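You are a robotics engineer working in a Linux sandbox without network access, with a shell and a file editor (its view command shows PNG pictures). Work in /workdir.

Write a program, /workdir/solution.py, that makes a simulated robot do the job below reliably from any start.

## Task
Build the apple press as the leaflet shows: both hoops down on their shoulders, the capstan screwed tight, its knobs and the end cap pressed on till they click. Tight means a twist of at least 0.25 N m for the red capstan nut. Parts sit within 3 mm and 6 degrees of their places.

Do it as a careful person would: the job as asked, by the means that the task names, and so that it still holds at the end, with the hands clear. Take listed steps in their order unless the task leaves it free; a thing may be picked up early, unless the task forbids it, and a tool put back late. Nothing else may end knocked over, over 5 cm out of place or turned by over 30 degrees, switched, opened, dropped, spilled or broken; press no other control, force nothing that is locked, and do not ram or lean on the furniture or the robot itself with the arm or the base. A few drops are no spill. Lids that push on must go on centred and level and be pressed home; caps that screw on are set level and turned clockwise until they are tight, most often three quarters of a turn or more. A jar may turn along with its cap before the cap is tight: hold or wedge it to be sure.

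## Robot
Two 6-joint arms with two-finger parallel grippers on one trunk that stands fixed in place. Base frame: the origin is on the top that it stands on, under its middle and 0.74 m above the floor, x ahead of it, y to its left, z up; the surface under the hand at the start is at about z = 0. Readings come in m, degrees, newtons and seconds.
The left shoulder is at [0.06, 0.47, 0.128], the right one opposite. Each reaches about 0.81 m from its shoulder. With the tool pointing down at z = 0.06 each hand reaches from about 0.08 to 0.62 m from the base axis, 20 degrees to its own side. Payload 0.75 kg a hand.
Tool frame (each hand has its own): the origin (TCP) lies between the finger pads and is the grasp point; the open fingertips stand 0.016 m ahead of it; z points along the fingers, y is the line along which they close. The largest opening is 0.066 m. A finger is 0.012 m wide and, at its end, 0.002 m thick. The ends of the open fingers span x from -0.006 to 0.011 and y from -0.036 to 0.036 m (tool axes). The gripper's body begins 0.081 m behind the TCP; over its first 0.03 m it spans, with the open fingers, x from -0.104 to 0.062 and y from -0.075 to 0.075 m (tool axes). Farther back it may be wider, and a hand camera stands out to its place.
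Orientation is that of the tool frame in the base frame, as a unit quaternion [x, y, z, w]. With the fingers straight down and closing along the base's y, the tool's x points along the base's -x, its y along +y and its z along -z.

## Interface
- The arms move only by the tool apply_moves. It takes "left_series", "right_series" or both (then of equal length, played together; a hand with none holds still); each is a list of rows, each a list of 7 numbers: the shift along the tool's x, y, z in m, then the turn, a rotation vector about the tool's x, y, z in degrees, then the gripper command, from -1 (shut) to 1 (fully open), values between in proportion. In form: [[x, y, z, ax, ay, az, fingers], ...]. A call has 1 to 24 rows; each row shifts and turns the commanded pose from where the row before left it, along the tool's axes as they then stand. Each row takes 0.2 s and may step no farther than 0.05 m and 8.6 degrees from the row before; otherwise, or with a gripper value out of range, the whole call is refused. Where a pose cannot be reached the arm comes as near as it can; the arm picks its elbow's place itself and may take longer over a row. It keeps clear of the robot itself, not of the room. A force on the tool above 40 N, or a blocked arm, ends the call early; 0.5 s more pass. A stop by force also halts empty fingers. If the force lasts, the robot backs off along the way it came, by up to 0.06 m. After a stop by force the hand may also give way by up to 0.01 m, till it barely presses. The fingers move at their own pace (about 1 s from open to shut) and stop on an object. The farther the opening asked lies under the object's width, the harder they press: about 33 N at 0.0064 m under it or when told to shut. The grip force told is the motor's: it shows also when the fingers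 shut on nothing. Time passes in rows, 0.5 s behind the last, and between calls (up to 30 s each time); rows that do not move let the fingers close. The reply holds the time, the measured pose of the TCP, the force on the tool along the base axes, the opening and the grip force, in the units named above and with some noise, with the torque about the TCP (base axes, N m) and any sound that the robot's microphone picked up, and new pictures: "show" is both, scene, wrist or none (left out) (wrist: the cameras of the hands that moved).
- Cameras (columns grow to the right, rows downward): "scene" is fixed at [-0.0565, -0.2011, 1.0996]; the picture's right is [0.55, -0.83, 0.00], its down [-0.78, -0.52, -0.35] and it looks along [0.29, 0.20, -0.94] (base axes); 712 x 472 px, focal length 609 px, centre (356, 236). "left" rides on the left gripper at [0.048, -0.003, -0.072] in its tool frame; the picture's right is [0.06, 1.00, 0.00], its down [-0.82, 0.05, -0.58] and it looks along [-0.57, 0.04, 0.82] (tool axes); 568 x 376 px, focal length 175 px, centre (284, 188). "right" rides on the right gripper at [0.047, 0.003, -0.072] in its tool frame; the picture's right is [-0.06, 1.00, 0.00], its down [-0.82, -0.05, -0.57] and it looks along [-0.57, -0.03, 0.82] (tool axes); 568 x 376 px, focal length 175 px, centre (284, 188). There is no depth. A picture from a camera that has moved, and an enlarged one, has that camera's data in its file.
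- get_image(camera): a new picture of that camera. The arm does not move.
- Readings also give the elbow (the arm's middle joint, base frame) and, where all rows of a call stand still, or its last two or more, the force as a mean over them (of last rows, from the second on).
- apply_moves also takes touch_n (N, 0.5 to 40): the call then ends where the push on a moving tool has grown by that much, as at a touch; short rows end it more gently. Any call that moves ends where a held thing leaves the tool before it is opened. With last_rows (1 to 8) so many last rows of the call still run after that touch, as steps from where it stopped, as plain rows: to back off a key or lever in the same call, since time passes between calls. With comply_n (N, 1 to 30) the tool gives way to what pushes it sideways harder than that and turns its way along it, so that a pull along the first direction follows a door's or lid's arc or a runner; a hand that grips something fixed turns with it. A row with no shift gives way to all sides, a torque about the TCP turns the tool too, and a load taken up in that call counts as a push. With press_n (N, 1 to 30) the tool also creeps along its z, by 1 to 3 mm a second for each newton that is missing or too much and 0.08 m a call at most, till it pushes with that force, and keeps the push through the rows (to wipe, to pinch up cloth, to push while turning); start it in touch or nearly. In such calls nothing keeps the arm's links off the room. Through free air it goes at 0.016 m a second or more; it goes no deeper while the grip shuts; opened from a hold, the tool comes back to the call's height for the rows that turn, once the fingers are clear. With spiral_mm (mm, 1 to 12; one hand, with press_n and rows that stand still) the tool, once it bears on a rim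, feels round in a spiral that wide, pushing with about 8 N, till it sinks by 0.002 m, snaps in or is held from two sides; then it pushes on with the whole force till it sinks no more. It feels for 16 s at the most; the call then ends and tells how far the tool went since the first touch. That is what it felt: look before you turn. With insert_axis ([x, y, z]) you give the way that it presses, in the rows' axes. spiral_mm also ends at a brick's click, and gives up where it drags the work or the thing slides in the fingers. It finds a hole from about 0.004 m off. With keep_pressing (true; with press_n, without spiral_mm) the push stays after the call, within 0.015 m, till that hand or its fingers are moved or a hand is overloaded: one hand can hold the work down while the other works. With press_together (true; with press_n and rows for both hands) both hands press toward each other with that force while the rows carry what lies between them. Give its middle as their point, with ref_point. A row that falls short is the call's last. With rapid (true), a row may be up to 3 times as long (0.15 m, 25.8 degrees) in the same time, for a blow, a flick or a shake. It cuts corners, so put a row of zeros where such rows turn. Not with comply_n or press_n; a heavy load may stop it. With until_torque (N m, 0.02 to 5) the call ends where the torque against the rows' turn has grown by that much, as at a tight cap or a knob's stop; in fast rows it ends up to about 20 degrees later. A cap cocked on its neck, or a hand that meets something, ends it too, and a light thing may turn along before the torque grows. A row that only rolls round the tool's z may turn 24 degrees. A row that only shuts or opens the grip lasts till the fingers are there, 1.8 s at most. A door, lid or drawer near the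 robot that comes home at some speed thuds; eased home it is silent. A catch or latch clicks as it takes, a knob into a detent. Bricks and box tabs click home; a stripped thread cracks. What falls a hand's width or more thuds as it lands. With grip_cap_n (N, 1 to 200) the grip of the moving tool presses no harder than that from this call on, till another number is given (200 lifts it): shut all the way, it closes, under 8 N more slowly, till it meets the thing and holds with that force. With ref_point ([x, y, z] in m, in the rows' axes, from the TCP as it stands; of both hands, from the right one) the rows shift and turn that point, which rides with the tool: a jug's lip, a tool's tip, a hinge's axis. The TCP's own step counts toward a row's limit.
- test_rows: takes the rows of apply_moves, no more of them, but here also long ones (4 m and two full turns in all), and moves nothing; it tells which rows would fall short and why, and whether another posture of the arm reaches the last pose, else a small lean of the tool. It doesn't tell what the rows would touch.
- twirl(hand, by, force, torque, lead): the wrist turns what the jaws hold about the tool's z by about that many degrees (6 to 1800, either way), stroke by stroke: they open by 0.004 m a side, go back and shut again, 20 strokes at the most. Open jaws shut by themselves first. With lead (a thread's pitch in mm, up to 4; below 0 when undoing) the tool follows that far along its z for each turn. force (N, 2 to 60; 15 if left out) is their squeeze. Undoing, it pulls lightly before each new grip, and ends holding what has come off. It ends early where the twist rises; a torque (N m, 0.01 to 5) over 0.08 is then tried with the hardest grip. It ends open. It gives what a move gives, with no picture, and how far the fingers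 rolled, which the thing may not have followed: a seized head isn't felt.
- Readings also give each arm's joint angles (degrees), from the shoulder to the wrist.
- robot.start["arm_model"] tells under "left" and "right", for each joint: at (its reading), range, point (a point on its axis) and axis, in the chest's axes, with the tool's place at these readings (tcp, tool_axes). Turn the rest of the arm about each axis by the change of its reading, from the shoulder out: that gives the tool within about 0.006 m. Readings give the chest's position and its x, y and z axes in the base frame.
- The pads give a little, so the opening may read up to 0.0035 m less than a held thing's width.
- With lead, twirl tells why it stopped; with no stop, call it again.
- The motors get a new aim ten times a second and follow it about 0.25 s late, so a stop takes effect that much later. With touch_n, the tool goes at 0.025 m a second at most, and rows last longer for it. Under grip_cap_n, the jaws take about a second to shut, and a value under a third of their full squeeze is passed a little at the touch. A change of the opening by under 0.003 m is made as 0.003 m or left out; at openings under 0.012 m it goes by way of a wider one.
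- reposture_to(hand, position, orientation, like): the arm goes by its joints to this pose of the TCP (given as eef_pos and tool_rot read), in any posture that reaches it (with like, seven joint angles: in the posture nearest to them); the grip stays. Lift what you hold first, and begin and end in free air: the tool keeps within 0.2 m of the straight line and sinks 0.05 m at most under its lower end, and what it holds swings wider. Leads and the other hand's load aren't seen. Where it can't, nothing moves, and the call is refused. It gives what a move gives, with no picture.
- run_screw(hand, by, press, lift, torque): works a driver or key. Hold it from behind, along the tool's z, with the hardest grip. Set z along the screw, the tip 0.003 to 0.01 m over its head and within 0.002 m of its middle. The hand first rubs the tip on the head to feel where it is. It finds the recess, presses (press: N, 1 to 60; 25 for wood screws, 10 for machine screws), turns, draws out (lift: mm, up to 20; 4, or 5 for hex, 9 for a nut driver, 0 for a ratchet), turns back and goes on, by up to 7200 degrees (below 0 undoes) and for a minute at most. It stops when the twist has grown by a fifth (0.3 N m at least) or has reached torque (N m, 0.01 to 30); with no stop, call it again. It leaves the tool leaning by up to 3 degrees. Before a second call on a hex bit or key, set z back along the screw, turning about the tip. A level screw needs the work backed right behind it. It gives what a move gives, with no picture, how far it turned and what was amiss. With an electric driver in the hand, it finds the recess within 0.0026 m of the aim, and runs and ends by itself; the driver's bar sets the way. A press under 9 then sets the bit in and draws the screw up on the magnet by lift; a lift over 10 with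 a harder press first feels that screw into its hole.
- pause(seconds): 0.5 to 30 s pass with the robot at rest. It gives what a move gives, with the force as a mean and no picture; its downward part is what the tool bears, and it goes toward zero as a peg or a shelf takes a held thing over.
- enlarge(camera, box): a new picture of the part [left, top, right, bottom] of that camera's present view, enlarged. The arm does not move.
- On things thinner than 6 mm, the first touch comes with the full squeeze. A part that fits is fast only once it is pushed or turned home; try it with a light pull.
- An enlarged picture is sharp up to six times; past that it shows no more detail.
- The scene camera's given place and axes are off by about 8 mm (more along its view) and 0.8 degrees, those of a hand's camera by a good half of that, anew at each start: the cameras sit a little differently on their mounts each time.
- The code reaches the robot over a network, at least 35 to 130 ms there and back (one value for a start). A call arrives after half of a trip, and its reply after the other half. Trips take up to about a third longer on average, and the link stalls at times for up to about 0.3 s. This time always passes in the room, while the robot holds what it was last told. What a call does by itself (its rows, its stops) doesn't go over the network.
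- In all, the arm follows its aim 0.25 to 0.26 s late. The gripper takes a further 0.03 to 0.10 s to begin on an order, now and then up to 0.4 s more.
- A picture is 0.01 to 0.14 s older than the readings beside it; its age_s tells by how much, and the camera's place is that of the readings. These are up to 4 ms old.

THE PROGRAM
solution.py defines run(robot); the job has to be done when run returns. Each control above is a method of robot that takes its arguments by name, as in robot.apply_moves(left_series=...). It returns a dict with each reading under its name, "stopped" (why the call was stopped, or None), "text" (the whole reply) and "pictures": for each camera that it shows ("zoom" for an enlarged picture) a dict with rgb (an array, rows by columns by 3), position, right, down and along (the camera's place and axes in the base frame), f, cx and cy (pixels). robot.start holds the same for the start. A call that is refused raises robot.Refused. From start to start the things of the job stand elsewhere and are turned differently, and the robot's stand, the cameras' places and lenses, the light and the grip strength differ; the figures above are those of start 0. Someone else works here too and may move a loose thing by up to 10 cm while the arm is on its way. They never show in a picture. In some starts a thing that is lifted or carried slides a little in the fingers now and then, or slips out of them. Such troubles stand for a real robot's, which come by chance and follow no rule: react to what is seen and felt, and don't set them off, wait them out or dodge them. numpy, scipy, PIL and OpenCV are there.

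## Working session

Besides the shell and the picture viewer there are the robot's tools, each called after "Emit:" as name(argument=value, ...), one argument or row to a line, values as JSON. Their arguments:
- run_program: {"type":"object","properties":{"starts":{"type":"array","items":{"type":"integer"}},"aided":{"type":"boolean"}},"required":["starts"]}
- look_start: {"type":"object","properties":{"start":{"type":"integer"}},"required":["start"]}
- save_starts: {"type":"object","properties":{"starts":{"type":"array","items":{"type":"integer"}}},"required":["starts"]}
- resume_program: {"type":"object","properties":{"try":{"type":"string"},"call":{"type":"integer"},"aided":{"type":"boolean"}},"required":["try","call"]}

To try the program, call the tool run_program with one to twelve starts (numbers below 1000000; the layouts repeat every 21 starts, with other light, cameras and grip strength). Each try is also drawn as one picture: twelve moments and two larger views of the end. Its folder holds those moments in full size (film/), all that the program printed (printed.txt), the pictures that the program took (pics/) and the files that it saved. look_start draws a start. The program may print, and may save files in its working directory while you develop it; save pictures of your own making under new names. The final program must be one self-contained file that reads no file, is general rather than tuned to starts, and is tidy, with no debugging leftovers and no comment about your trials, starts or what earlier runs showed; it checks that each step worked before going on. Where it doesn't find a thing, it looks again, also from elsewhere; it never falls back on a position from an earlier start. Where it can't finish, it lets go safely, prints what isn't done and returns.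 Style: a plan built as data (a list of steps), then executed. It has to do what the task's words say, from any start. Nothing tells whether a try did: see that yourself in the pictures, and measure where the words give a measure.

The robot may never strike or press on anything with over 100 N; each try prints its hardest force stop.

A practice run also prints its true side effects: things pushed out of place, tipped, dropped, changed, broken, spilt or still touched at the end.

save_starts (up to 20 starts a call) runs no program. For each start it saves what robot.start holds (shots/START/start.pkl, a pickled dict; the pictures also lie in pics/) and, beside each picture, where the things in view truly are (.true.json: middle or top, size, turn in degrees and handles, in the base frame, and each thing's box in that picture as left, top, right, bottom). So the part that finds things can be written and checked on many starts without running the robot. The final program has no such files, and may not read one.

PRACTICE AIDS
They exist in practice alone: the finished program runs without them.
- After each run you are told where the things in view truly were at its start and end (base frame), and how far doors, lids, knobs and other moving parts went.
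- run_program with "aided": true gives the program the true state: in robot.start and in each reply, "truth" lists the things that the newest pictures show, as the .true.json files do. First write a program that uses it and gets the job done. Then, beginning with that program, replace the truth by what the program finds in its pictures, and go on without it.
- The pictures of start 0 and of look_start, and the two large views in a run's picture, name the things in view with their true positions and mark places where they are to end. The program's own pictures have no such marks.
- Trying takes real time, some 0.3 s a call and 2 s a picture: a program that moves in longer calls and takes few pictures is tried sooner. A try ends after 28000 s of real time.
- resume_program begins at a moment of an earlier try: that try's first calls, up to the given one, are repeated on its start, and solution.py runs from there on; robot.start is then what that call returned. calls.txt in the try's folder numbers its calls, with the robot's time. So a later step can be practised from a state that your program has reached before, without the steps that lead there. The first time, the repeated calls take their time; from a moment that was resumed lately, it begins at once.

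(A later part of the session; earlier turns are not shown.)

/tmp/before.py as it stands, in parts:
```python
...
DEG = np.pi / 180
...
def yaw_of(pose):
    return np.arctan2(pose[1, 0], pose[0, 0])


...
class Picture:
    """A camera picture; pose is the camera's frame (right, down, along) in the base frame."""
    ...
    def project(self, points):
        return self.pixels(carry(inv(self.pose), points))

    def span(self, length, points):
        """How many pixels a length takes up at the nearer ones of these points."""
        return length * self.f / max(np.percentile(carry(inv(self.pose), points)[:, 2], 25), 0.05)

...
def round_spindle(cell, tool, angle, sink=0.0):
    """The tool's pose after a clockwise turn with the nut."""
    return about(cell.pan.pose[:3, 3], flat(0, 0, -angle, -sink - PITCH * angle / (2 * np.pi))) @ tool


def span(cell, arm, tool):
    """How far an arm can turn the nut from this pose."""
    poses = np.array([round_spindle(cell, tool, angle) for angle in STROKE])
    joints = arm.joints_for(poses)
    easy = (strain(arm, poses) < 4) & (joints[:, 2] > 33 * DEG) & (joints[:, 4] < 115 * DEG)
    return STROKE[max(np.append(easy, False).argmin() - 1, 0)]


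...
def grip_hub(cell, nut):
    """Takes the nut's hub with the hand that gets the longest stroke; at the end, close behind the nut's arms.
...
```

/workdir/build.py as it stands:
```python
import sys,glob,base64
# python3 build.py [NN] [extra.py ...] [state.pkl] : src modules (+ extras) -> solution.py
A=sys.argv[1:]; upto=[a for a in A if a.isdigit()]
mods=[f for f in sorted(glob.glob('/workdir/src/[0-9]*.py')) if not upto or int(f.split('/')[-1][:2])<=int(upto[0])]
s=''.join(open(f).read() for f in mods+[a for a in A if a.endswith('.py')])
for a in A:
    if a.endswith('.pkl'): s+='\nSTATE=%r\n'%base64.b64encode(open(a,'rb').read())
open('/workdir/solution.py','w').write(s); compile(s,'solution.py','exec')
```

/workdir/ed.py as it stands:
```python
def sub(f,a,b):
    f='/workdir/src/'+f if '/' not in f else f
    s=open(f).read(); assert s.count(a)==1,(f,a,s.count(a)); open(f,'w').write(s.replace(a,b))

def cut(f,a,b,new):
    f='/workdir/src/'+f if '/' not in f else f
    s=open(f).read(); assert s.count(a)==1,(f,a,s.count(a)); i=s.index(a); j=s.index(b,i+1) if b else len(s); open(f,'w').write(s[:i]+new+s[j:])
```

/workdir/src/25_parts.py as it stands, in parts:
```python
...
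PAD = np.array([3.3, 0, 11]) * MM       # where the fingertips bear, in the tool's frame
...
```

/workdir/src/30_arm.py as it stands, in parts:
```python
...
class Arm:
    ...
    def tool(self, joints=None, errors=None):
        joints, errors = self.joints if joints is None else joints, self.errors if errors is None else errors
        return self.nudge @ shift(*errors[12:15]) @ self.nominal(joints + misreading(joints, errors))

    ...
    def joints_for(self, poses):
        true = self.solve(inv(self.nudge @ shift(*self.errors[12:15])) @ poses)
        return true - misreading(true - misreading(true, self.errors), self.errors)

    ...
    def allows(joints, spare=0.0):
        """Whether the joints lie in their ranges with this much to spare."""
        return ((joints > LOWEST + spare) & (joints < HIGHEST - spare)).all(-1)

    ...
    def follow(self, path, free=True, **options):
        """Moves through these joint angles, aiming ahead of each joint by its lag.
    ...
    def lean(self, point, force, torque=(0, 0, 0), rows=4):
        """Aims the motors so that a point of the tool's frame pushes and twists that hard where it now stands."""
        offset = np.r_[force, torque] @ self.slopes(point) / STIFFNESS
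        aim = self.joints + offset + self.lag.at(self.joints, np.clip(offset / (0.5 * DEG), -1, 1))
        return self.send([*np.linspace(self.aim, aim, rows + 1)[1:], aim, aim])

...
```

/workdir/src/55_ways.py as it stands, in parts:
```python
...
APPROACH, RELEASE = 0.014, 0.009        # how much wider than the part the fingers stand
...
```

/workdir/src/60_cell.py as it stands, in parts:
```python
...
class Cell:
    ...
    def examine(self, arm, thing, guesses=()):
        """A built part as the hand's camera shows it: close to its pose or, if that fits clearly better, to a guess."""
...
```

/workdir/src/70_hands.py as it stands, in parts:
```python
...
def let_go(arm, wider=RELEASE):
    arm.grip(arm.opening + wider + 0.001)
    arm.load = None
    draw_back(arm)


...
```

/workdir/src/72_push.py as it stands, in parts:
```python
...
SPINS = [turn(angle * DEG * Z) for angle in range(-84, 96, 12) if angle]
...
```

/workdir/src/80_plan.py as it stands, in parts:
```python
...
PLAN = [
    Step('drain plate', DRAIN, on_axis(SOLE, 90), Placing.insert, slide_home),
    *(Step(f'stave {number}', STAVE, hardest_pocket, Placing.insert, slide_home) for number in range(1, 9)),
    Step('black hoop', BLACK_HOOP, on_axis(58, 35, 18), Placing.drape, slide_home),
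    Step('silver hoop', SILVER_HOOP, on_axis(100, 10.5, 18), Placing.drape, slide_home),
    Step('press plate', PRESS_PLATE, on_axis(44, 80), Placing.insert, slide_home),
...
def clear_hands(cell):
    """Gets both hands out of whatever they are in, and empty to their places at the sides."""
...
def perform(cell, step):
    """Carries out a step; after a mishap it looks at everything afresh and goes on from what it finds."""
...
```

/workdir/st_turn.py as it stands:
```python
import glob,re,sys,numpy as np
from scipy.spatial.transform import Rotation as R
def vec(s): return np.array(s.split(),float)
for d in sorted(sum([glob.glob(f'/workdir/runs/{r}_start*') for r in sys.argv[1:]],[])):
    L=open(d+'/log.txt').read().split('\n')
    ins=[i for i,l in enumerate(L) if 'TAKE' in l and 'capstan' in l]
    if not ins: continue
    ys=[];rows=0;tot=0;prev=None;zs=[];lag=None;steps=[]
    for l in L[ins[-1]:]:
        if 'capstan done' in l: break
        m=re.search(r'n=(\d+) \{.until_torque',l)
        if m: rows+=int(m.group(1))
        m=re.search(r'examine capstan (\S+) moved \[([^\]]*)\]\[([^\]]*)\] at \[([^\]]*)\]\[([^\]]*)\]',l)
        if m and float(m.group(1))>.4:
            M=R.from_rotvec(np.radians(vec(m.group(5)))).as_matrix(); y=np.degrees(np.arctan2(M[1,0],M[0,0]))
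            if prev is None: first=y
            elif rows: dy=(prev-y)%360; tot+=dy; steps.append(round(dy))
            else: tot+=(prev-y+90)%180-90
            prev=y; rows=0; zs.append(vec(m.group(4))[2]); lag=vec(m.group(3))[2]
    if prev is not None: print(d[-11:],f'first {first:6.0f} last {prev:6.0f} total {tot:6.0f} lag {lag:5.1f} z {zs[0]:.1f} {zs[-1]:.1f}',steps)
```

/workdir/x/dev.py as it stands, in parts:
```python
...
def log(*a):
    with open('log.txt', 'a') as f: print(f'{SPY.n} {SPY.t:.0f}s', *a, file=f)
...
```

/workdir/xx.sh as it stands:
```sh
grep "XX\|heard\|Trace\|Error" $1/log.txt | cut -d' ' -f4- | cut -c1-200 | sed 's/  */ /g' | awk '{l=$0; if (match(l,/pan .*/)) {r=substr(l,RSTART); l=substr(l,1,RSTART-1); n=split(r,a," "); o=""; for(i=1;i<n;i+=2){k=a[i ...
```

```bash
cd /workdir; grep "=====" runs/040_start21/log.txt | tail -9; ls runs/040_start21/*.pkl | tail -9
cat > x/e46.py <<'E'

def truth_yaws(cell):
    c = cell.where
    r = cell.robot.enlarge(camera='scene', box=[c[0] - 12, c[1] - 8, c[0] + 12, c[1] + 8])
    return ' '.join(f"{t['name'].split()[-1][:4]} {t['yaw']:.0f}" for t in r.get('truth', []) if 'pan' in t['name'] or 'capstan' in t['name'])
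TOTAL = [0.0]
def wind(cell, arm, nut):
    start = arm.tool(); whole = span(cell, arm, start)
    pic = Picture(cell.robot.get_image(camera='scene')['pictures']['scene']); pic.pose = pic.told @ cell.askew
    cell.where = pic.project(nut.middle).tolist()
    log('XX stroke', round(TOTAL[0] / DEG), truth_yaws(cell))
    free = np.clip(2100 * DEG - TOTAL[0], 0, whole)
    poses = [round_spindle(cell, start, a, min(0.003, 0.008 * a)) for a in np.arange(0, free + 1e-6, 7.5 * DEG)[1:]]
    if poses: arm.follow(arm.joints_for(np.array(poses)), free=False)
    angle, tight = free, False
    while angle + 4 * DEG < whole:
        angle += 4 * DEG
        s = arm.follow([arm.joints_for(round_spindle(cell, start, angle, 0.002))] * 3, free=False); t = arm.torque[2]
        log('XX', f'{(TOTAL[0] + angle) / DEG:.0f} Tz {t:.2f} Fz {arm.force[2]:.0f} o {arm.opening * 1000:.1f}', s or '', truth_yaws(cell))
        if s or t > 1.5 or TOTAL[0] + angle > 2600 * DEG: tight = True; break
    if tight: arm.lean(PAD, np.zeros(3), rows=2)
    turned = (0.1 - yaw_of(arm.tool() @ inv(start))) % (2 * np.pi) - 0.1
    TOTAL[0] += turned
    nut.pose = round_spindle(cell, nut.pose, turned)
    return tight
def experiment(cell):
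    perform(cell, PLAN[15]); clear_hands(cell)
E
```

```text
443 756s ===== press plate done
476 816s ===== lower block done
510 877s ===== upper block done
537 929s ===== washer done
725 1322s ===== capstan done
759 1390s ===== first knob done
795 1453s ===== second knob done
834 1519s ===== end cap done
834 1519s ===== clearing
runs/040_start21/state_0414.pkl
runs/040_start21/state_0443.pkl
runs/040_start21/state_0476.pkl
runs/040_start21/state_0510.pkl
runs/040_start21/state_0537.pkl
runs/040_start21/state_0725.pkl
runs/040_start21/state_0759.pkl
runs/040_start21/state_0795.pkl
runs/040_start21/state_0834.pkl
```

```bash
cd /workdir && python3 build.py x/dev.py x/e46.py runs/040_start21/state_0510.pkl && echo ok
```

```text
ok
```

Emit:
resume_program(
  try="040_start21",
  call=510,
  aided=true,
)

```text
start 21: the program ran to its end; ended at 1277 s after 254 calls; force stops 0; side effects: none; picture: runs/046_start21/film.png
truly, at the start (base frame, m): red press pan middle [0.336, -0.022, 0.086], turned -89.0 degrees; oak stave middle [0.291, 0.377, 0.049], turned -13.0 degrees; oak stave middle [0.496, 0.287, 0.049], turned 32.0 degrees; oak stave middle [0.088, 0.23, 0.049], turned -15.0 degrees; oak stave middle [0.067, 0.296, 0.049], turned -106.0 degrees; oak stave middle [0.506, 0.059, 0.049], turned -46.0 degrees; oak stave middle [0.443, 0.222, 0.049], turned 20.0 degrees; oak stave middle [0.437, 0.367, 0.049], turned -173.0 degrees; oak stave middle [0.089, 0.177, 0.049], turned 21.0 degrees; steel drain plate middle [0.392, -0.188, 0.009], turned -73.0 degrees; black hoop middle [0.193, -0.344, 0.009], turned -8.0 degrees; silver hoop middle [0.601, 0.279, 0.007], turned 2.0 degrees; wooden press plate middle [0.164, 0.034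, 0.014], turned -90.0 degrees; round beech block middle [0.399, 0.153, 0.014], turned -130.0 degrees; round beech block middle [0.52, 0.153, 0.014], turned 174.0 degrees; brass thrust washer middle [0.316, -0.402, 0.005], turned -103.0 degrees
truly, at the end (base frame, m): red press pan middle [0.336, -0.022, 0.086], turned -89.0 degrees; oak stave middle [0.386, -0.06, 0.075], turned -135.0 degrees; oak stave middle [0.402, -0.021, 0.075], turned -90.0 degrees; oak stave middle [0.291, -0.022, 0.075], turned 91.0 degrees; oak stave middle [0.386, 0.018, 0.075], turned -44.0 degrees; oak stave middle [0.346, 0.033, 0.075], turned 1.0 degrees; oak stave middle [0.308, -0.061, 0.075], turned 136.0 degrees; oak stave middle [0.307, 0.017, 0.075], turned 46.0 degrees; oak stave middle [0.347, -0.077, 0.075], turned -179.0 degrees; steel drain plate middle [0.347, -0.022, 0.035], turned -13.0 degrees; black hoop middle [0.347, -0.021, 0.067], turned -53.0 degrees; silver hoop middle [0.346, -0.021, 0.107], turned 18.0 degrees; wooden press plate middle [0.347, -0.021, 0.058], turned -119.0 degrees; round beech block middle [0.347, -0.022, 0.114], turned -160.0 degrees; round beech block middle [0.347, -0.022, 0.086], turned 126.0 degrees; brass thrust washer middle [0.316, -0.402, 0.005], turned -103.0 degrees
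```

```bash
cd /workdir && bash xx.sh runs/046_start21; echo; grep "examine capstan" runs/046_start21/log.txt | cut -c1-170 | tail -8; cat runs/046_start21/printed.txt
```

```text
stroke 0  pan -89 nut -119 | stroke 135  | stroke 300  | 
stroke 473  | stroke 638  nut -40 | stroke 803  nut 155 | 
stroke 983  nut -25 | stroke 1171  nut 148 | stroke 1351  nut -31 | 
stroke 1530  | stroke 1703  | stroke 1883  | 
stroke 2063  | 2104 Tz 0.12 Fz 2 o 31.5  | 2108 Tz 0.14 Fz 2 o 31.4  | 
2112 Tz 0.12 Fz 2 o 31.4  | 2116 Tz 0.11 Fz 2 o 31.4  | 2120 Tz 0.11 Fz 2 o 31.4  | 
2124 Tz 0.07 Fz 1 o 31.4  | 2128 Tz 0.10 Fz 1 o 31.4  | 2132 Tz 0.13 Fz 7 o 31.4  | 
2136 Tz 0.12 Fz 8 o 31.4  | 2140 Tz 0.10 Fz 8 o 31.4  | 2144 Tz 0.11 Fz 7 o 31.4  | 
2148 Tz 0.12 Fz 1 o 31.4  | 2152 Tz 0.19 Fz 1 o 31.4  | 2156 Tz 0.21 Fz 0 o 31.4  | 
2160 Tz 0.19 Fz 0 o 31.4  | 2164 Tz 0.11 Fz -0 o 30.9  | 2168 Tz 0.28 Fz 0 o 30.9  | 
2172 Tz 0.34 Fz 0 o 30.9  | 2176 Tz 0.43 Fz 1 o 30.8  | 2180 Tz 0.41 Fz 0 o 30.8  | 
2184 Tz 0.44 Fz -0 o 30.8  | 2188 Tz 0.74 Fz -0 o 30.9  | 2192 Tz 1.55 Fz 1 o 31.5  | 

621 1074s examine capstan 0.62 moved [-0.34  0.33  0.05][-0.63 -0.06  0.47] at [  0.16  -0.44 142.47][ -0.11  -0.87 154.7 ]
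635 1099s examine capstan 0.62 moved [ 0.53 -0.39  0.1 ][ 0.32 -0.05  0.75] at [  0.24  -0.62 141.63][  0.3   -0.14 -32.03]
649 1126s examine capstan 0.62 moved [-0.24  0.17 -0.24][-0.65 -0.31  0.07] at [  0.11  -0.27 140.45][  0.15  -0.96 148.  ]
663 1151s examine capstan 0.61 moved [ 1.01 -0.73  0.65][-0.27 -0.33 -0.05] at [  0.47  -1.15 140.38][ -0.36  -0.24 -31.8 ]
676 1176s examine capstan 0.60 moved [-0.91  0.75  0.41][0.15 0.2  0.35] at [  0.52  -1.06 139.53][ -0.23   0.26 156.04]
689 1201s examine capstan 0.60 moved [ 0.85 -0.78  0.16][-0.11 -0.16 -0.02] at [  0.46  -1.07 138.55][ -0.14  -0.13 -24.32]
703 1227s examine capstan 0.60 moved [-0.82  0.77  0.16][0.24 0.1  0.45] at [  0.43  -1.04 137.73][ -0.06   0.36 156.12]
759 1268s examine capstan 0.58 moved [-0.67 -0.41  0.46][-0.25  0.93 13.9 ] at [ -0.37  -0.69 137.47][-0.5   0.85 44.13]
```

```bash
cd /workdir && python3 st_turn.py 046 040 | grep "start21"; grep "examine capstan" runs/046_start21/log.txt | cut -c1-170 | head -8;  grep "examine capstan" runs/040_start21/log.txt | cut -c1-170; grep -A40 "XX 2176" runs/046_start21/log.txt | cut -c1-200 | head -60
```

```text
040_start21 first     60 last     24 total   2196 lag  14.8 z 148.5 136.4 [129, 173, 181, 181, 173, 173, 173, 181, 180, 181, 181, 171, 119]
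046_start21 first     60 last     44 total   -164 lag  13.9 z 148.8 137.5 []
542 928s examine capstan 0.57 moved [-1.46 -0.53  1.77][0.06 1.17 0.11] at [ -0.27  -1.53 148.77][-0.56  1.09 60.1 ]
545 932s examine capstan 0.58 moved [-0.62 -0.2  -0.22][ 1.04  0.31 -0.33] at [ -0.13  -0.64 147.39][ 0.78  0.83 59.77]
558 956s examine capstan 0.58 moved [-0.22 -1.16 -1.67][-1.21  1.07 -0.91] at [ -1.18  -0.08 145.21][ -0.33   1.71 -76.12]
570 979s examine capstan 0.60 moved [ 0.12  1.22 -1.04][ 0.89 -0.91 -0.75] at [ -1.12  -0.49 144.45][  1.49   0.37 118.22]
583 1002s examine capstan 0.52 moved [ 1.3  -0.14  1.02][ 0.54 -0.26 -0.53] at [  0.63  -1.14 145.31][  0.37  -0.49 -55.43]
595 1025s examine capstan 0.62 moved [-0.58  0.17  0.4 ][-0.47  0.2  -0.25] at [  0.33  -0.51 144.25][ -0.45  -0.49 139.27]
607 1049s examine capstan 0.62 moved [ 0.66 -0.52  0.32][ 0.62 -0.16  0.05] at [  0.37  -0.75 143.5 ][  0.57  -0.3  -25.71]
621 1074s examine capstan 0.62 moved [-0.34  0.33  0.05][-0.63 -0.06  0.47] at [  0.16  -0.44 142.47][ -0.11  -0.87 154.7 ]
564 971s examine capstan 0.56 moved [-1.6  -0.82  1.53][-0.04  0.87  0.26] at [ -0.09  -1.79 148.53][-0.5   0.77 60.26]
567 976s examine capstan 0.56 moved [-0.73 -0.21 -0.21][ 1.18  0.14 -0.29] at [ -0.18  -0.74 147.33][ 0.99  0.75 59.97]
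580 1003s examine capstan 0.59 moved [-0.2  -1.04 -1.52][-0.82  1.1  -1.67] at [ -1.04  -0.21 145.32][ -0.07   1.46 -69.38]
590 1027s examine capstan 0.60 moved [ 0.09  1.14 -0.77][ 0.77 -0.9  -0.5 ] at [ -1.05  -0.46 144.69][  1.4    0.24 117.33]
603 1055s examine capstan 0.59 moved [-0.19 -1.2  -0.76][-1.    1.09 -0.61] at [ -1.15  -0.38 143.57][ -0.29   1.53 -63.57]
613 1079s examine capstan 0.58 moved [-0.95  0.49  0.67][ 0.18  0.26 -1.34] at [ -0.02  -1.07 143.85][ -0.15   0.35 115.02]
626 1106s examine capstan 0.55 moved [ 0.77 -0.01  0.62][ 0.53  0.11 -0.53] at [  0.4   -0.65 143.2 ][  0.55  -0.16 -58.22]
637 1131s examine capstan 0.51 moved [-1.52  0.03  1.18][-0.75  0.35  0.04] at [  0.93  -1.19 143.14][ -0.8   -0.66 129.08]
647 1155s examine capstan 0.52 moved [ 1.47 -0.33  0.78][ 0.27 -0.47 -0.26] at [  0.84  -1.24 142.31][  0.08  -0.55 -43.71]
660 1183s examine capstan 0.50 moved [-1.37  0.09  0.29][-0.91  0.39 -0.25] at [  0.92  -1.02 141.22][ -0.89  -0.89 135.74]
672 1210s examine capstan 0.52 moved [ 1.43 -0.04  0.37][ 0.84 -0.22 -0.32] at [  1.    -1.03 140.53][  0.71  -0.53 -44.45]
683 1236s examine capstan 0.53 moved [-1.34  0.19  0.19][-0.44  0.38 -0.43] at [  0.82  -1.07 139.59][ -0.66  -0.34 134.87]
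695 1263s examine capstan 0.51 moved [ 1.42 -0.21  0.17][ 0.33 -0.42 -0.57] at [  0.86  -1.15 138.76][  0.15  -0.53 -45.66]
706 1289s examine capstan 0.61 moved [-0.43 -0.01 -0.39][-0.59  0.12 -0.06] at [  0.35  -0.25 137.43][ -0.4   -0.69 143.23]
725 1322s examine capstan 0.56 moved [ 0.24 -0.75 -0.67][ 0.35  0.27 14.81] at [  0.36  -0.7  136.36][ 0.33  0.3  23.86]
747 1258s XX 2176 Tz 0.43 Fz 1 o 30.8  pan -89
748 1260s   apply r n=3  p=[345.9 -19.5 161.2] F=[-2.98 -8.36  0.15] T=[0.3  0.15 0.41] o=30.8 
748 1260s     miss [-1.61  2.31 -1.91] q [ 0.19  0.32 -0.19  0.22 -0.08  0.25] at [ 63.  25.  70. -15.  70.  49.]
749 1260s XX 2180 Tz 0.41 Fz 0 o 30.8  pan -89
750 1261s   apply r n=3  p=[346.  -19.5 161.1] F=[ -3.63 -10.41  -0.14] T=[0.38 0.13 0.44] o=30.8 
750 1261s     miss [-1.72  2.36 -1.93] q [ 0.36  0.    0.47 -0.29 -0.79  0.59] at [ 63.  26.  68. -15.  73.  53.]
751 1261s XX 2184 Tz 0.44 Fz -0 o 30.8  pan -89
752 1262s   apply r n=3  p=[345.4 -19.5 161. ] F=[ -4.26 -11.28  -0.03] T=[0.4  0.14 0.74] o=30.9 
752 1262s     miss [-1.14  2.42 -1.93] q [ 0.29  0.3  -0.06 -0.19 -0.28  1.01] at [ 63.  27.  67. -16.  74.  57.]
753 1262s XX 2188 Tz 0.74 Fz -0 o 30.9  pan -89
754 1263s   apply r n=3  p=[344.6 -19.3 161.1] F=[ -3.15 -12.24   0.92] T=[0.07 0.24 1.55] o=31.5 
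754 1263s     miss [-0.36  2.24 -2.18] q [ 0.02  0.39 -0.27  0.32 -0.19  2.62] at [ 64.  28.  66. -18.  76.  59.]
755 1263s XX 2192 Tz 1.55 Fz 1 o 31.5  pan -89
756 1265s   apply r n=4  p=[344.5 -19.2 161.2] F=[-0.03 -2.34  0.08] T=[0.28 0.07 0.68] o=31.4 
757 1266s   apply r n=1  p=[344.4 -19.4 161.3] F=[-0.39 -1.56 -1.34] T=[ 0.03 -0.01  0.05] o=46.3 
758 1268s   apply r n=9  p=[328.9 -20.1 204.2] F=[ 0.9  2.6 -0.1] T=[ 0.03 -0.01  0.02] o=46.3 
758 1268s     miss [-0.49 -0.66 -0.36] q [ 0.05 -0.14  0.31 -0.08 -0.07 -0.01] at [ 66.  26.  60. -17.  83.  58.]
759 1268s sight pan 0.64 tool moved [ 0.29  0.74 -0.18] [-0.29 -0.23 -0.05] thing [-0.19 -0.4 ] 0.4
759 1268s examine capstan 0.58 moved [-0.67 -0.41  0.46][-0.25  0.93 13.9 ] at [ -0.37  -0.69 137.47][-0.5   0.85 44.13]
759 1268s ===== clearing
760 1270s   repos r n=0  p=[328.9 -20.1 204.3] F=[0.5 2.  0.6] T=[-0.04 -0.01  0.01] o=46.3 
761 1271s   repos r n=0  p=[328.9 -20.1 204.3] F=[0.6 1.6 0.5] T=[0. 0. 0.] o=46.3 
762 1276s   apply r n=24  p=[ 273.5 -570.   286.8] F=[-2.4  0.9 -2.4] T=[-0.08  0.01  0.03] o=46.3 
762 1276s     miss [ 1.93 -0.51 -0.89] q [ 0.23  0.43 -0.17 -0.17 -0.1   0.3 ] at [-25. -22. 101.   0. 101.  -0.]
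764 1276s truth [('steel dra', [-2.0, -1.0, 35.0], 0), ('black hoo', [-2.0, 0.0, 67.0], 0), ('silver ho', [-3.0, 0.0, 107.0], 0), ('wooden pr', [-2.0, 0.0, 58.0], 0), ('round bee', [-2.0, -1.0, 114.0]
764 1276s cpu 24.904582123
```

```bash
cd /workdir
cat > x/e47.py <<'E'

def truth_yaws(cell, arm):
    r = cell.robot.enlarge(camera=arm.side, box=[224, 130, 344, 260])
    keep = [t for t in r.get('truth', []) if any(w in t['name'] for w in ('pan', 'capstan', 'washer', 'block', 'press plate'))]
    return ' '.join(f"{t['name'].split()[-1][:4]}{t['centre'][2] * 1000:.0f} {t['yaw']:.0f}" for t in sorted(keep, key=lambda t: t['centre'][2]))
def experiment(cell):
    nut = cell.built[-1]
    arm = grip_hub(cell, nut); start = arm.tool(); log('XX span', span(cell, arm, start) / DEG, yaw_of(inv(cell.pan.pose) @ nut.pose) / DEG, truth_yaws(cell, arm))
    angle, high = 0.0, 0
    def go(angle):
        s = arm.follow([arm.joints_for(round_spindle(cell, start, angle, SINK))] * 3, free=False); t = arm.torque[2]
        log('XX', f'{angle / DEG:.0f} {-yaw_of(arm.tool() @ inv(start)) / DEG % 360:.1f} Tz {t:.2f} F {np.hypot(*arm.force[:2]):.0f} {arm.force[2]:.0f} o {arm.opening * 1000:.1f}', s or '', truth_yaws(cell, arm))
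        return t
    for k in range(120):
        angle += (8 if angle < FAST * DEG else STEP) * DEG
        if not arm.allows(arm.joints_for(round_spindle(cell, start, angle, SINK)), -2 * DEG): break
        high += go(angle) > 1.5
        if high > 2: break
    for k in range(BACK):
        angle -= 2 * DEG
        if go(angle) < -1.2: break
    arm.lean(PAD, np.zeros(3), rows=2); let_go(arm, APPROACH); cell.examine(arm, nut, SPINS); log('XX', truth_yaws(cell, arm))
STEP, SINK, FAST, BACK = 2, 0.002, 56, 25
E
ls runs/046_start21/rec | tail -4; grep -n "^70[2-6] " runs/046_start21/calls.txt; tail -2 runs/046_start21/calls.txt; grep "^70[0-5] " runs/046_start21/log.txt | cut -c1-140; grep "^70[4-7] " runs/040_start21/log.txt | cut -c1-140
```

```text
state_0676.pkl
state_0689.pkl
state_0703.pkl
state_0759.pkl
702:702 1227.3 s apply_moves
703:703 1227.4 s enlarge
704:704 1230.1 s apply_moves
705:705 1232.5 s apply_moves
706:706 1233.6 s apply_moves
763 1276.5 s get_image
764 1276.5 s enlarge
700 1220s   repos r n=0  p=[336.9  -7.7 205.3] F=[1.4 5.3 1. ] T=[-0.07 -0.01 -0.01] o=46.3 
701 1225s   apply r n=24  p=[351.3 -31.8 240.8] F=[5.5 8.6 3.1] T=[-0.07  0.05 -0.07] o=46.3 
702 1227s   apply r n=8  p=[355.9 -30.4 204.1] F=[-2.4 -3.9 -3. ] T=[ 0.05 -0.03  0.06] o=46.3 
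702 1227s     miss [1.43 1.2  1.16] q [-0.04  0.34 -0.82  0.05  0.15  0.38] at [ 48.  36.  43.  21.  99. -82.]
703 1227s sight pan 0.67 tool moved [ 0.05  0.15 -0.68] [0.76 0.39 0.  ] thing [-0.04 -0.1 ] -0.0
703 1227s examine capstan 0.60 moved [-0.82  0.77  0.16][0.24 0.1  0.45] at [  0.43  -1.04 137.73][ -0.06   0.36 156.12]
704 1230s   apply r n=5  p=[352.6 -24.2 187.3] F=[-0.9 -1.4 -1.3] T=[ 0.03 -0.01  0.02] o=46.3 
704 1230s     miss [ 0.42 -0.9   1.56] q [-0.07 -0.08 -0.17 -0.06  0.25 -0.11] at [ 49.  36.  46.  20.  96. -82.]
705 1232s   apply r n=9 {'touch_n': 20} p=[347.7 -18.2 162.9] F=[3.2 4.2 1.4] T=[-0.07 -0.01  0.01] o=46.3 
705 1232s     miss [-0.99 -0.53  0.33] q [ 0.08 -0.08  0.05 -0.1   0.22  0.06] at [ 50.  36.  52.  20.  90. -83.]
704 1288s   apply r n=24  p=[346.  -24.6 217. ] F=[-2.2 -3.3 -0.9] T=[ 0.   -0.03 -0.1 ] o=45.2 
705 1289s   apply r n=4  p=[348.6 -21.8 204. ] F=[3.1 3.9 1.1] T=[-0.04  0.06  0.03] o=45.2 
705 1289s     miss [ 0.39 -1.48  3.18] q [-0.13 -0.02 -0.59  0.02  0.68 -0.22] at [ 53.  36.  42.  10.  98. -66.]
706 1289s sight pan 0.66 tool moved [ 0.03  0.37 -0.74] [ 0.52  0.27 -0.01] thing [-0.02 -0.22] 0.1
706 1289s examine capstan 0.61 moved [-0.43 -0.01 -0.39][-0.59  0.12 -0.06] at [  0.35  -0.25 137.43][ -0.4   -0.69 143.23]
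707 1292s   apply r n=5  p=[346.7 -22.8 191.6] F=[-4.6 -6.5 -2.3] T=[-0.01 -0.03  0.04] o=45.2 
707 1292s     miss [ 0.72  1.6  -1.63] q [-0.    0.51 -0.56  0.11  0.09  0.38] at [ 54.  35.  46.   9.  95. -67.]
```

```bash
cd /workdir && python3 build.py x/dev.py x/e47.py runs/040_start21/rec/state_0706.pkl && echo ok
```

```text
ok
```

Emit:
resume_program(
  try="040_start21",
  call=705,
  aided=true,
)

```text
start 21: the program ran to its end; ended at 1425 s after 208 calls; force stops 0; side effects: none; picture: runs/047_start21/film.png
truly, at the start (base frame, m): red press pan middle [0.336, -0.022, 0.086], turned -89.0 degrees; oak stave middle [0.291, 0.377, 0.049], turned -13.0 degrees; oak stave middle [0.496, 0.287, 0.049], turned 32.0 degrees; oak stave middle [0.088, 0.23, 0.049], turned -15.0 degrees; oak stave middle [0.067, 0.296, 0.049], turned -106.0 degrees; oak stave middle [0.506, 0.059, 0.049], turned -46.0 degrees; oak stave middle [0.443, 0.222, 0.049], turned 20.0 degrees; oak stave middle [0.437, 0.367, 0.049], turned -173.0 degrees; oak stave middle [0.089, 0.177, 0.049], turned 21.0 degrees; steel drain plate middle [0.392, -0.188, 0.009], turned -73.0 degrees; black hoop middle [0.193, -0.344, 0.009], turned -8.0 degrees; silver hoop middle [0.601, 0.279, 0.007], turned 2.0 degrees; wooden press plate middle [0.164, 0.034, 0.014], turned -90.0 degrees; round beech block middle [0.399, 0.153, 0.014], turned -130.0 degrees; round beech block middle [0.52, 0.153, 0.014], turned 174.0 degrees; brass thrust washer middle [0.316, -0.402, 0.005], turned -103.0 degrees
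truly, at the end (base frame, m): red press pan middle [0.335, -0.02, 0.086], turned -92.0 degrees; oak stave middle [0.383, -0.061, 0.075], turned -138.0 degrees; oak stave middle [0.401, -0.022, 0.075], turned -92.0 degrees; oak stave middle [0.29, -0.018, 0.075], turned 88.0 degrees; oak stave middle [0.386, 0.018, 0.075], turned -47.0 degrees; oak stave middle [0.348, 0.035, 0.075], turned -2.0 degrees; oak stave middle [0.305, -0.058, 0.075], turned 134.0 degrees; oak stave middle [0.308, 0.02, 0.075], turned 43.0 degrees; oak stave middle [0.344, -0.075, 0.075], turned 178.0 degrees; steel drain plate middle [0.346, -0.021, 0.035], turned -16.0 degrees; black hoop middle [0.346, -0.02, 0.067], turned -56.0 degrees; silver hoop middle [0.346, -0.019, 0.107], turned 15.0 degrees; wooden press plate middle [0.346, -0.019, 0.058], turned -121.0 degrees; round beech block middle [0.346, -0.02, 0.114], turned -164.0 degrees; round beech block middle [0.346, -0.02, 0.086], turned 122.0 degrees; brass thrust washer middle [0.345, -0.02, 0.132], turned -137.0 degrees
```

```bash
cd /workdir && d=$(ls -d runs/04[7-9]_start21 | tail -1); grep "XX\|heard\|Trace\|Error" $d/log.txt | cut -d' ' -f4- | cut -c1-170
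```

```text
span 262.5 143.47791205236365 plat58 -118 pan86 -89 bloc86 126 bloc114 -160 wash133 -133
8 8.0 Tz 0.12 F 7 2 o 31.5  plat58 -118 pan86 -89 bloc86 126 bloc114 -160 wash133 -133
16 15.8 Tz 0.14 F 2 4 o 31.5  plat58 -118 pan86 -89 bloc86 126 bloc114 -160 wash133 -133
24 24.0 Tz 0.13 F 3 6 o 31.5  plat58 -118 pan86 -89 bloc86 126 bloc114 -160 wash133 -133
32 31.8 Tz 0.07 F 2 2 o 31.5  plat58 -118 pan86 -89 bloc86 126 bloc114 -160 wash133 -133
40 40.1 Tz 0.08 F 8 0 o 31.5  plat58 -118 pan86 -89 bloc86 126 bloc114 -160 wash133 -133
48 47.9 Tz 0.12 F 3 5 o 31.5  plat58 -118 pan86 -89 bloc86 126 bloc114 -160 wash133 -133
56 56.1 Tz 0.12 F 4 1 o 31.5  plat58 -118 pan86 -89 bloc86 126 bloc114 -160 wash133 -133
64 64.2 Tz 0.14 F 7 0 o 31.5  plat58 -118 pan86 -89 bloc86 126 bloc114 -160 wash133 -133
66 66.2 Tz 0.06 F 4 2 o 31.5  plat58 -118 pan86 -89 bloc86 126 bloc114 -160 wash133 -133
68 67.9 Tz 0.11 F 11 2 o 31.5  plat58 -118 pan86 -89 bloc86 126 bloc114 -160 wash133 -133
70 70.2 Tz 0.12 F 6 -0 o 31.5  plat58 -118 pan86 -89 bloc86 126 bloc114 -160 wash133 -133
72 72.1 Tz 0.11 F 3 3 o 31.5  plat58 -118 pan86 -89 bloc86 126 bloc114 -160 wash133 -133
74 74.0 Tz 0.07 F 12 3 o 31.5  plat58 -118 pan86 -89 bloc86 126 bloc114 -160 wash133 -133
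76 76.0 Tz 0.10 F 7 -0 o 31.5  plat58 -118 pan86 -89 bloc86 126 bloc114 -160 wash133 -133
78 78.2 Tz 0.14 F 5 0 o 31.5  plat58 -118 pan86 -89 bloc86 126 bloc114 -160 wash133 -133
80 80.0 Tz 0.14 F 9 0 o 31.5  plat58 -118 pan86 -89 bloc86 126 bloc114 -160 wash133 -133
82 81.9 Tz 0.12 F 11 3 o 31.5  plat58 -118 pan86 -89 bloc86 126 bloc114 -160 wash133 -133
84 84.1 Tz 0.13 F 13 0 o 31.5  plat58 -118 pan86 -89 bloc86 126 bloc114 -160 wash132 -133
86 86.1 Tz 0.16 F 8 2 o 31.5  plat58 -118 pan86 -89 bloc86 126 bloc114 -160 wash132 -133
88 87.8 Tz 0.17 F 7 -0 o 31.5  plat58 -118 pan86 -89 bloc86 126 bloc114 -160 wash132 -133
90 90.0 Tz 0.21 F 10 2 o 31.5  plat58 -118 pan86 -89 bloc86 125 bloc114 -160 wash132 -133
92 92.0 Tz 0.21 F 11 2 o 31.5  plat58 -118 pan86 -89 bloc86 125 bloc114 -160 wash132 -133
94 93.9 Tz 0.26 F 5 -0 o 31.5  plat58 -118 pan86 -89 bloc86 125 bloc114 -160 wash132 -133
96 95.9 Tz 0.29 F 4 6 o 31.5  plat58 -118 pan86 -89 bloc86 125 bloc114 -160 wash132 -133
98 97.8 Tz 0.34 F 6 10 o 31.5  plat58 -118 pan86 -89 bloc86 125 bloc114 -160 wash132 -133
100 99.8 Tz 0.37 F 8 0 o 31.5  plat58 -118 pan86 -89 bloc86 125 bloc114 -160 wash132 -133
102 101.7 Tz 0.38 F 10 0 o 31.5  plat58 -118 pan86 -89 bloc86 125 bloc114 -160 wash132 -133
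104 103.7 Tz 0.34 F 7 1 o 31.5  plat58 -118 pan86 -89 bloc86 125 bloc114 -160 wash132 -133
106 105.6 Tz 0.36 F 10 1 o 31.5  plat58 -118 pan86 -89 bloc86 125 bloc114 -160 wash132 -133
108 107.8 Tz 0.32 F 5 -2 o 31.4  plat58 -118 pan86 -89 bloc86 125 bloc114 -160 wash132 -133
110 109.8 Tz 0.27 F 12 2 o 31.4  plat58 -119 pan86 -89 bloc86 125 bloc114 -160 wash132 -134
112 112.0 Tz 0.23 F 9 -0 o 31.2  plat58 -119 pan86 -89 bloc86 125 bloc114 -160 wash132 -134
114 114.2 Tz 0.20 F 9 1 o 30.9  plat58 -119 pan86 -89 bloc86 125 bloc114 -160 wash132 -134
116 116.2 Tz 0.10 F 8 0 o 30.8  plat58 -119 pan86 -89 bloc86 125 bloc114 -160 wash132 -134
118 118.3 Tz -0.08 F 5 1 o 30.4  plat58 -119 pan86 -89 bloc86 125 bloc114 -160 wash132 -134
120 120.2 Tz 0.16 F 7 0 o 30.1  plat58 -119 pan86 -89 bloc86 125 bloc114 -160 wash132 -134
122 121.9 Tz 0.38 F 3 3 o 30.1  plat58 -119 pan86 -89 bloc86 125 bloc114 -160 wash132 -134
124 123.6 Tz 0.41 F 8 1 o 30.1  plat58 -119 pan86 -89 bloc86 125 bloc114 -160 wash132 -134
126 125.4 Tz 0.47 F 4 2 o 30.1  plat58 -119 pan86 -89 bloc86 125 bloc114 -160 wash132 -134
128 127.6 Tz 0.48 F 8 1 o 30.1  plat58 -119 pan86 -89 bloc86 125 bloc114 -160 wash132 -134
130 129.3 Tz 0.52 F 10 3 o 30.1  plat58 -119 pan86 -89 bloc86 125 bloc114 -160 wash132 -134
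132 131.5 Tz 0.55 F 9 -0 o 30.1  plat58 -119 pan86 -89 bloc86 125 bloc114 -160 wash132 -134
134 133.3 Tz 0.65 F 3 0 o 30.1  plat58 -119 pan86 -89 bloc86 125 bloc114 -160 wash132 -134
136 135.2 Tz 0.61 F 9 2 o 30.2  plat58 -119 pan86 -89 bloc86 125 bloc114 -160 wash132 -134
138 137.5 Tz 0.61 F 4 5 o 30.7  plat58 -119 pan86 -89 bloc86 125 bloc114 -160 wash132 -134
140 139.3 Tz 0.61 F 6 8 o 30.7  plat58 -119 pan86 -89 bloc86 125 bloc114 -160 wash132 -134
142 141.3 Tz 0.51 F 5 6 o 30.9  plat58 -119 pan86 -89 bloc86 125 bloc114 -160 wash132 -134
144 143.8 Tz 0.52 F 4 3 o 31.1  plat58 -119 pan86 -89 bloc86 125 bloc114 -160 wash132 -134
146 145.5 Tz 0.54 F 4 4 o 31.2  plat58 -119 pan86 -89 bloc86 125 bloc114 -160 wash132 -134
148 147.9 Tz 0.49 F 4 5 o 31.4  plat58 -119 pan86 -89 bloc86 125 bloc114 -161 wash132 -134
150 149.8 Tz 0.45 F 9 10 o 31.4  plat58 -119 pan86 -89 bloc86 125 bloc114 -161 wash132 -134
152 152.5 Tz 0.14 F 4 1 o 30.7  plat58 -119 pan86 -89 bloc86 125 bloc114 -161 wash132 -134
154 153.9 Tz 0.43 F 6 6 o 30.2  plat58 -119 pan86 -89 bloc86 125 bloc114 -161 wash132 -134
156 155.5 Tz 0.81 F 9 0 o 30.2  plat58 -119 pan86 -89 bloc86 125 bloc114 -161 wash132 -134
158 157.5 Tz 0.81 F 13 3 o 30.4  plat58 -119 pan86 -89 bloc86 125 bloc114 -161 wash132 -134
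160 159.2 Tz 1.02 F 6 5 o 30.4  plat58 -119 pan86 -89 bloc86 125 bloc114 -161 wash132 -134
162 161.1 Tz 1.05 F 11 -0 o 30.5  plat58 -119 pan86 -89 bloc86 125 bloc114 -161 wash132 -134
164 162.6 Tz 1.15 F 11 4 o 30.7  plat58 -119 pan86 -89 bloc86 125 bloc114 -161 wash132 -134
166 164.7 Tz 1.29 F 10 1 o 30.7  plat58 -119 pan86 -89 bloc86 125 bloc114 -161 wash132 -134
168 166.7 Tz 1.10 F 7 -0 o 30.8  plat58 -119 pan86 -89 bloc86 125 bloc114 -161 wash132 -134
170 169.5 Tz 0.70 F 7 0 o 31.5  plat58 -119 pan86 -89 bloc86 125 bloc114 -161 wash132 -134
172 171.6 Tz 0.68 F 10 3 o 31.9  plat58 -119 pan86 -89 bloc86 125 bloc114 -161 wash132 -134
174 173.4 Tz 0.67 F 6 10 o 32.1  plat58 -119 pan86 -89 bloc86 125 bloc114 -161 wash132 -134
176 175.4 Tz 0.62 F 3 6 o 32.3  plat58 -119 pan86 -89 bloc86 125 bloc114 -161 wash132 -134
178 177.4 Tz 0.53 F 13 0 o 31.4  plat58 -119 pan86 -89 bloc86 125 bloc114 -161 wash132 -134
180 179.1 Tz 0.70 F 11 2 o 31.5  plat58 -119 pan86 -89 bloc86 125 bloc114 -161 wash132 -134
182 180.5 Tz 0.91 F 12 1 o 31.6  plat58 -119 pan86 -89 bloc86 125 bloc114 -161 wash132 -134
184 182.3 Tz 1.10 F 6 7 o 32.1  plat58 -119 pan86 -89 bloc86 125 bloc114 -161 wash132 -134
186 183.4 Tz 1.48 F 4 11 o 32.2  plat58 -119 pan86 -89 bloc86 125 bloc114 -161 wash132 -134
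188 185.1 Tz 1.64 F 5 8 o 32.2  plat58 -119 pan86 -90 bloc86 124 bloc114 -161 wash132 -135
190 187.6 Tz 1.36 F 7 6 o 32.3  plat58 -120 pan86 -90 bloc86 124 bloc114 -162 wash132 -136
192 188.9 Tz 1.81 F 7 4 o 32.5  plat58 -120 pan86 -91 bloc86 124 bloc114 -162 wash132 -136
194 190.9 Tz 1.54 F 12 0 o 32.6  plat58 -122 pan86 -92 bloc86 122 bloc114 -164 wash132 -137
192 191.0 Tz 0.90 F 3 6 o 32.6  plat58 -122 pan86 -92 bloc86 122 bloc114 -164 wash132 -137
190 188.7 Tz 0.67 F 4 8 o 31.1  plat58 -122 pan86 -92 bloc86 122 bloc114 -164 wash132 -137
188 187.4 Tz 0.34 F 16 0 o 30.2  plat58 -122 pan86 -92 bloc86 122 bloc114 -164 wash132 -137
186 186.6 Tz -0.34 F 11 2 o 30.2  plat58 -122 pan86 -92 bloc86 122 bloc114 -164 wash132 -137
184 185.2 Tz -0.66 F 10 2 o 30.2  plat58 -122 pan86 -92 bloc86 122 bloc114 -164 wash132 -137
182 183.1 Tz -0.63 F 5 5 o 30.7  plat58 -122 pan86 -92 bloc86 122 bloc114 -164 wash132 -137
180 181.1 Tz -0.51 F 9 2 o 30.8  plat58 -122 pan86 -92 bloc86 122 bloc114 -164 wash132 -137
178 179.2 Tz -0.50 F 16 0 o 30.9  plat58 -122 pan86 -92 bloc86 122 bloc114 -164 wash132 -137
176 177.2 Tz -0.47 F 8 4 o 31.2  plat58 -122 pan86 -92 bloc86 122 bloc114 -164 wash132 -137
174 175.1 Tz -0.44 F 11 1 o 31.4  plat58 -122 pan86 -92 bloc86 122 bloc114 -164 wash132 -137
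172 172.9 Tz -0.41 F 13 0 o 31.4  plat58 -122 pan86 -92 bloc86 122 bloc114 -164 wash132 -137
170 170.7 Tz -0.38 F 11 1 o 31.5  plat58 -122 pan86 -92 bloc86 122 bloc114 -164 wash132 -137
168 169.0 Tz -0.36 F 11 0 o 31.5  plat58 -122 pan86 -92 bloc86 122 bloc114 -164 wash132 -137
166 166.7 Tz -0.31 F 8 3 o 31.5  plat58 -122 pan86 -92 bloc86 122 bloc114 -164 wash132 -137
164 164.6 Tz -0.28 F 10 0 o 31.4  plat58 -122 pan86 -92 bloc86 122 bloc114 -164 wash132 -137
162 162.7 Tz -0.22 F 3 5 o 31.4  plat58 -122 pan86 -92 bloc86 122 bloc114 -164 wash132 -137
160 160.3 Tz -0.08 F 2 6 o 31.1  plat58 -122 pan86 -92 bloc86 122 bloc114 -164 wash132 -137
158 158.6 Tz -0.10 F 7 4 o 30.9  plat58 -122 pan86 -92 bloc86 122 bloc114 -164 wash132 -137
156 156.3 Tz -0.13 F 4 3 o 30.7  plat58 -122 pan86 -92 bloc86 122 bloc114 -164 wash132 -137
154 154.3 Tz 0.03 F 2 9 o 30.5  plat58 -122 pan86 -92 bloc86 122 bloc114 -164 wash132 -137
152 152.5 Tz -0.07 F 12 0 o 30.1  plat58 -122 pan86 -92 bloc86 122 bloc114 -164 wash132 -137
150 151.0 Tz -0.39 F 5 4 o 30.1  plat58 -122 pan86 -92 bloc86 122 bloc114 -164 wash132 -137
148 149.2 Tz -0.63 F 3 2 o 30.1  plat58 -122 pan86 -92 bloc86 122 bloc114 -164 wash132 -137
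146 147.4 Tz -0.65 F 5 1 o 30.2  plat58 -122 pan86 -92 bloc86 122 bloc114 -164 wash132 -137
144 145.7 Tz -0.60 F 8 0 o 30.4  plat58 -122 pan86 -92 bloc86 122 bloc114 -164 wash132 -137
plat58 -121 pan86 -92 bloc86 122 bloc114 -164 wash132 -137
```

```bash
cd /workdir && python3 - <<'E'
from ed import sub
sub('x/e47.py',"box=[224, 130, 344, 260]","box=[278, 176, 290, 184]")
sub('x/e47.py',"any(w in t['name'] for w in ('pan', 'capstan', 'washer', 'block', 'press plate'))","any(w in t['name'] for w in ('pan', 'capstan', 'washer'))")
sub('x/e47.py',"STEP, SINK, FAST, BACK = 2, 0.002, 56, 25","STEP, SINK, FAST, BACK = 2, 0.002, 72, 30")
E
python3 build.py x/dev.py x/e47.py runs/046_start21/rec/state_0703.pkl && echo ok
```

```text
ok
```

Emit:
resume_program(
  try="046_start21",
  call=702,
  aided=true,
)

```text
start 21: the program ran to its end; ended at 1360 s after 201 calls; force stops 0; side effects: none; picture: runs/048_start21/film.png
truly, at the start (base frame, m): red press pan middle [0.336, -0.022, 0.086], turned -89.0 degrees; oak stave middle [0.291, 0.377, 0.049], turned -13.0 degrees; oak stave middle [0.496, 0.287, 0.049], turned 32.0 degrees; oak stave middle [0.088, 0.23, 0.049], turned -15.0 degrees; oak stave middle [0.067, 0.296, 0.049], turned -106.0 degrees; oak stave middle [0.506, 0.059, 0.049], turned -46.0 degrees; oak stave middle [0.443, 0.222, 0.049], turned 20.0 degrees; oak stave middle [0.437, 0.367, 0.049], turned -173.0 degrees; oak stave middle [0.089, 0.177, 0.049], turned 21.0 degrees; steel drain plate middle [0.392, -0.188, 0.009], turned -73.0 degrees; black hoop middle [0.193, -0.344, 0.009], turned -8.0 degrees; silver hoop middle [0.601, 0.279, 0.007], turned 2.0 degrees; wooden press plate middle [0.164, 0.034,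 0.014], turned -90.0 degrees; round beech block middle [0.399, 0.153, 0.014], turned -130.0 degrees; round beech block middle [0.52, 0.153, 0.014], turned 174.0 degrees; brass thrust washer middle [0.316, -0.402, 0.005], turned -103.0 degrees
truly, at the end (base frame, m): red press pan middle [0.334, -0.02, 0.086], turned -96.0 degrees; oak stave middle [0.379, -0.064, 0.075], turned -141.0 degrees; oak stave middle [0.4, -0.027, 0.075], turned -96.0 degrees; oak stave middle [0.289, -0.015, 0.075], turned 84.0 degrees; oak stave middle [0.387, 0.014, 0.075], turned -51.0 degrees; oak stave middle [0.35, 0.034, 0.075], turned -6.0 degrees; oak stave middle [0.301, -0.056, 0.075], turned 130.0 degrees; oak stave middle [0.309, 0.022, 0.075], turned 39.0 degrees; oak stave middle [0.338, -0.076, 0.075], turned 174.0 degrees; steel drain plate middle [0.345, -0.022, 0.035], turned -20.0 degrees; black hoop middle [0.344, -0.021, 0.067], turned -60.0 degrees; silver hoop middle [0.344, -0.02, 0.107], turned 12.0 degrees; wooden press plate middle [0.344, -0.021, 0.058], turned -125.0 degrees; round beech block middle [0.344, -0.021, 0.114], turned -166.0 degrees; round beech block middle [0.344, -0.021, 0.086], turned 119.0 degrees; brass thrust washer middle [0.316, -0.402, 0.005], turned -103.0 degrees
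```

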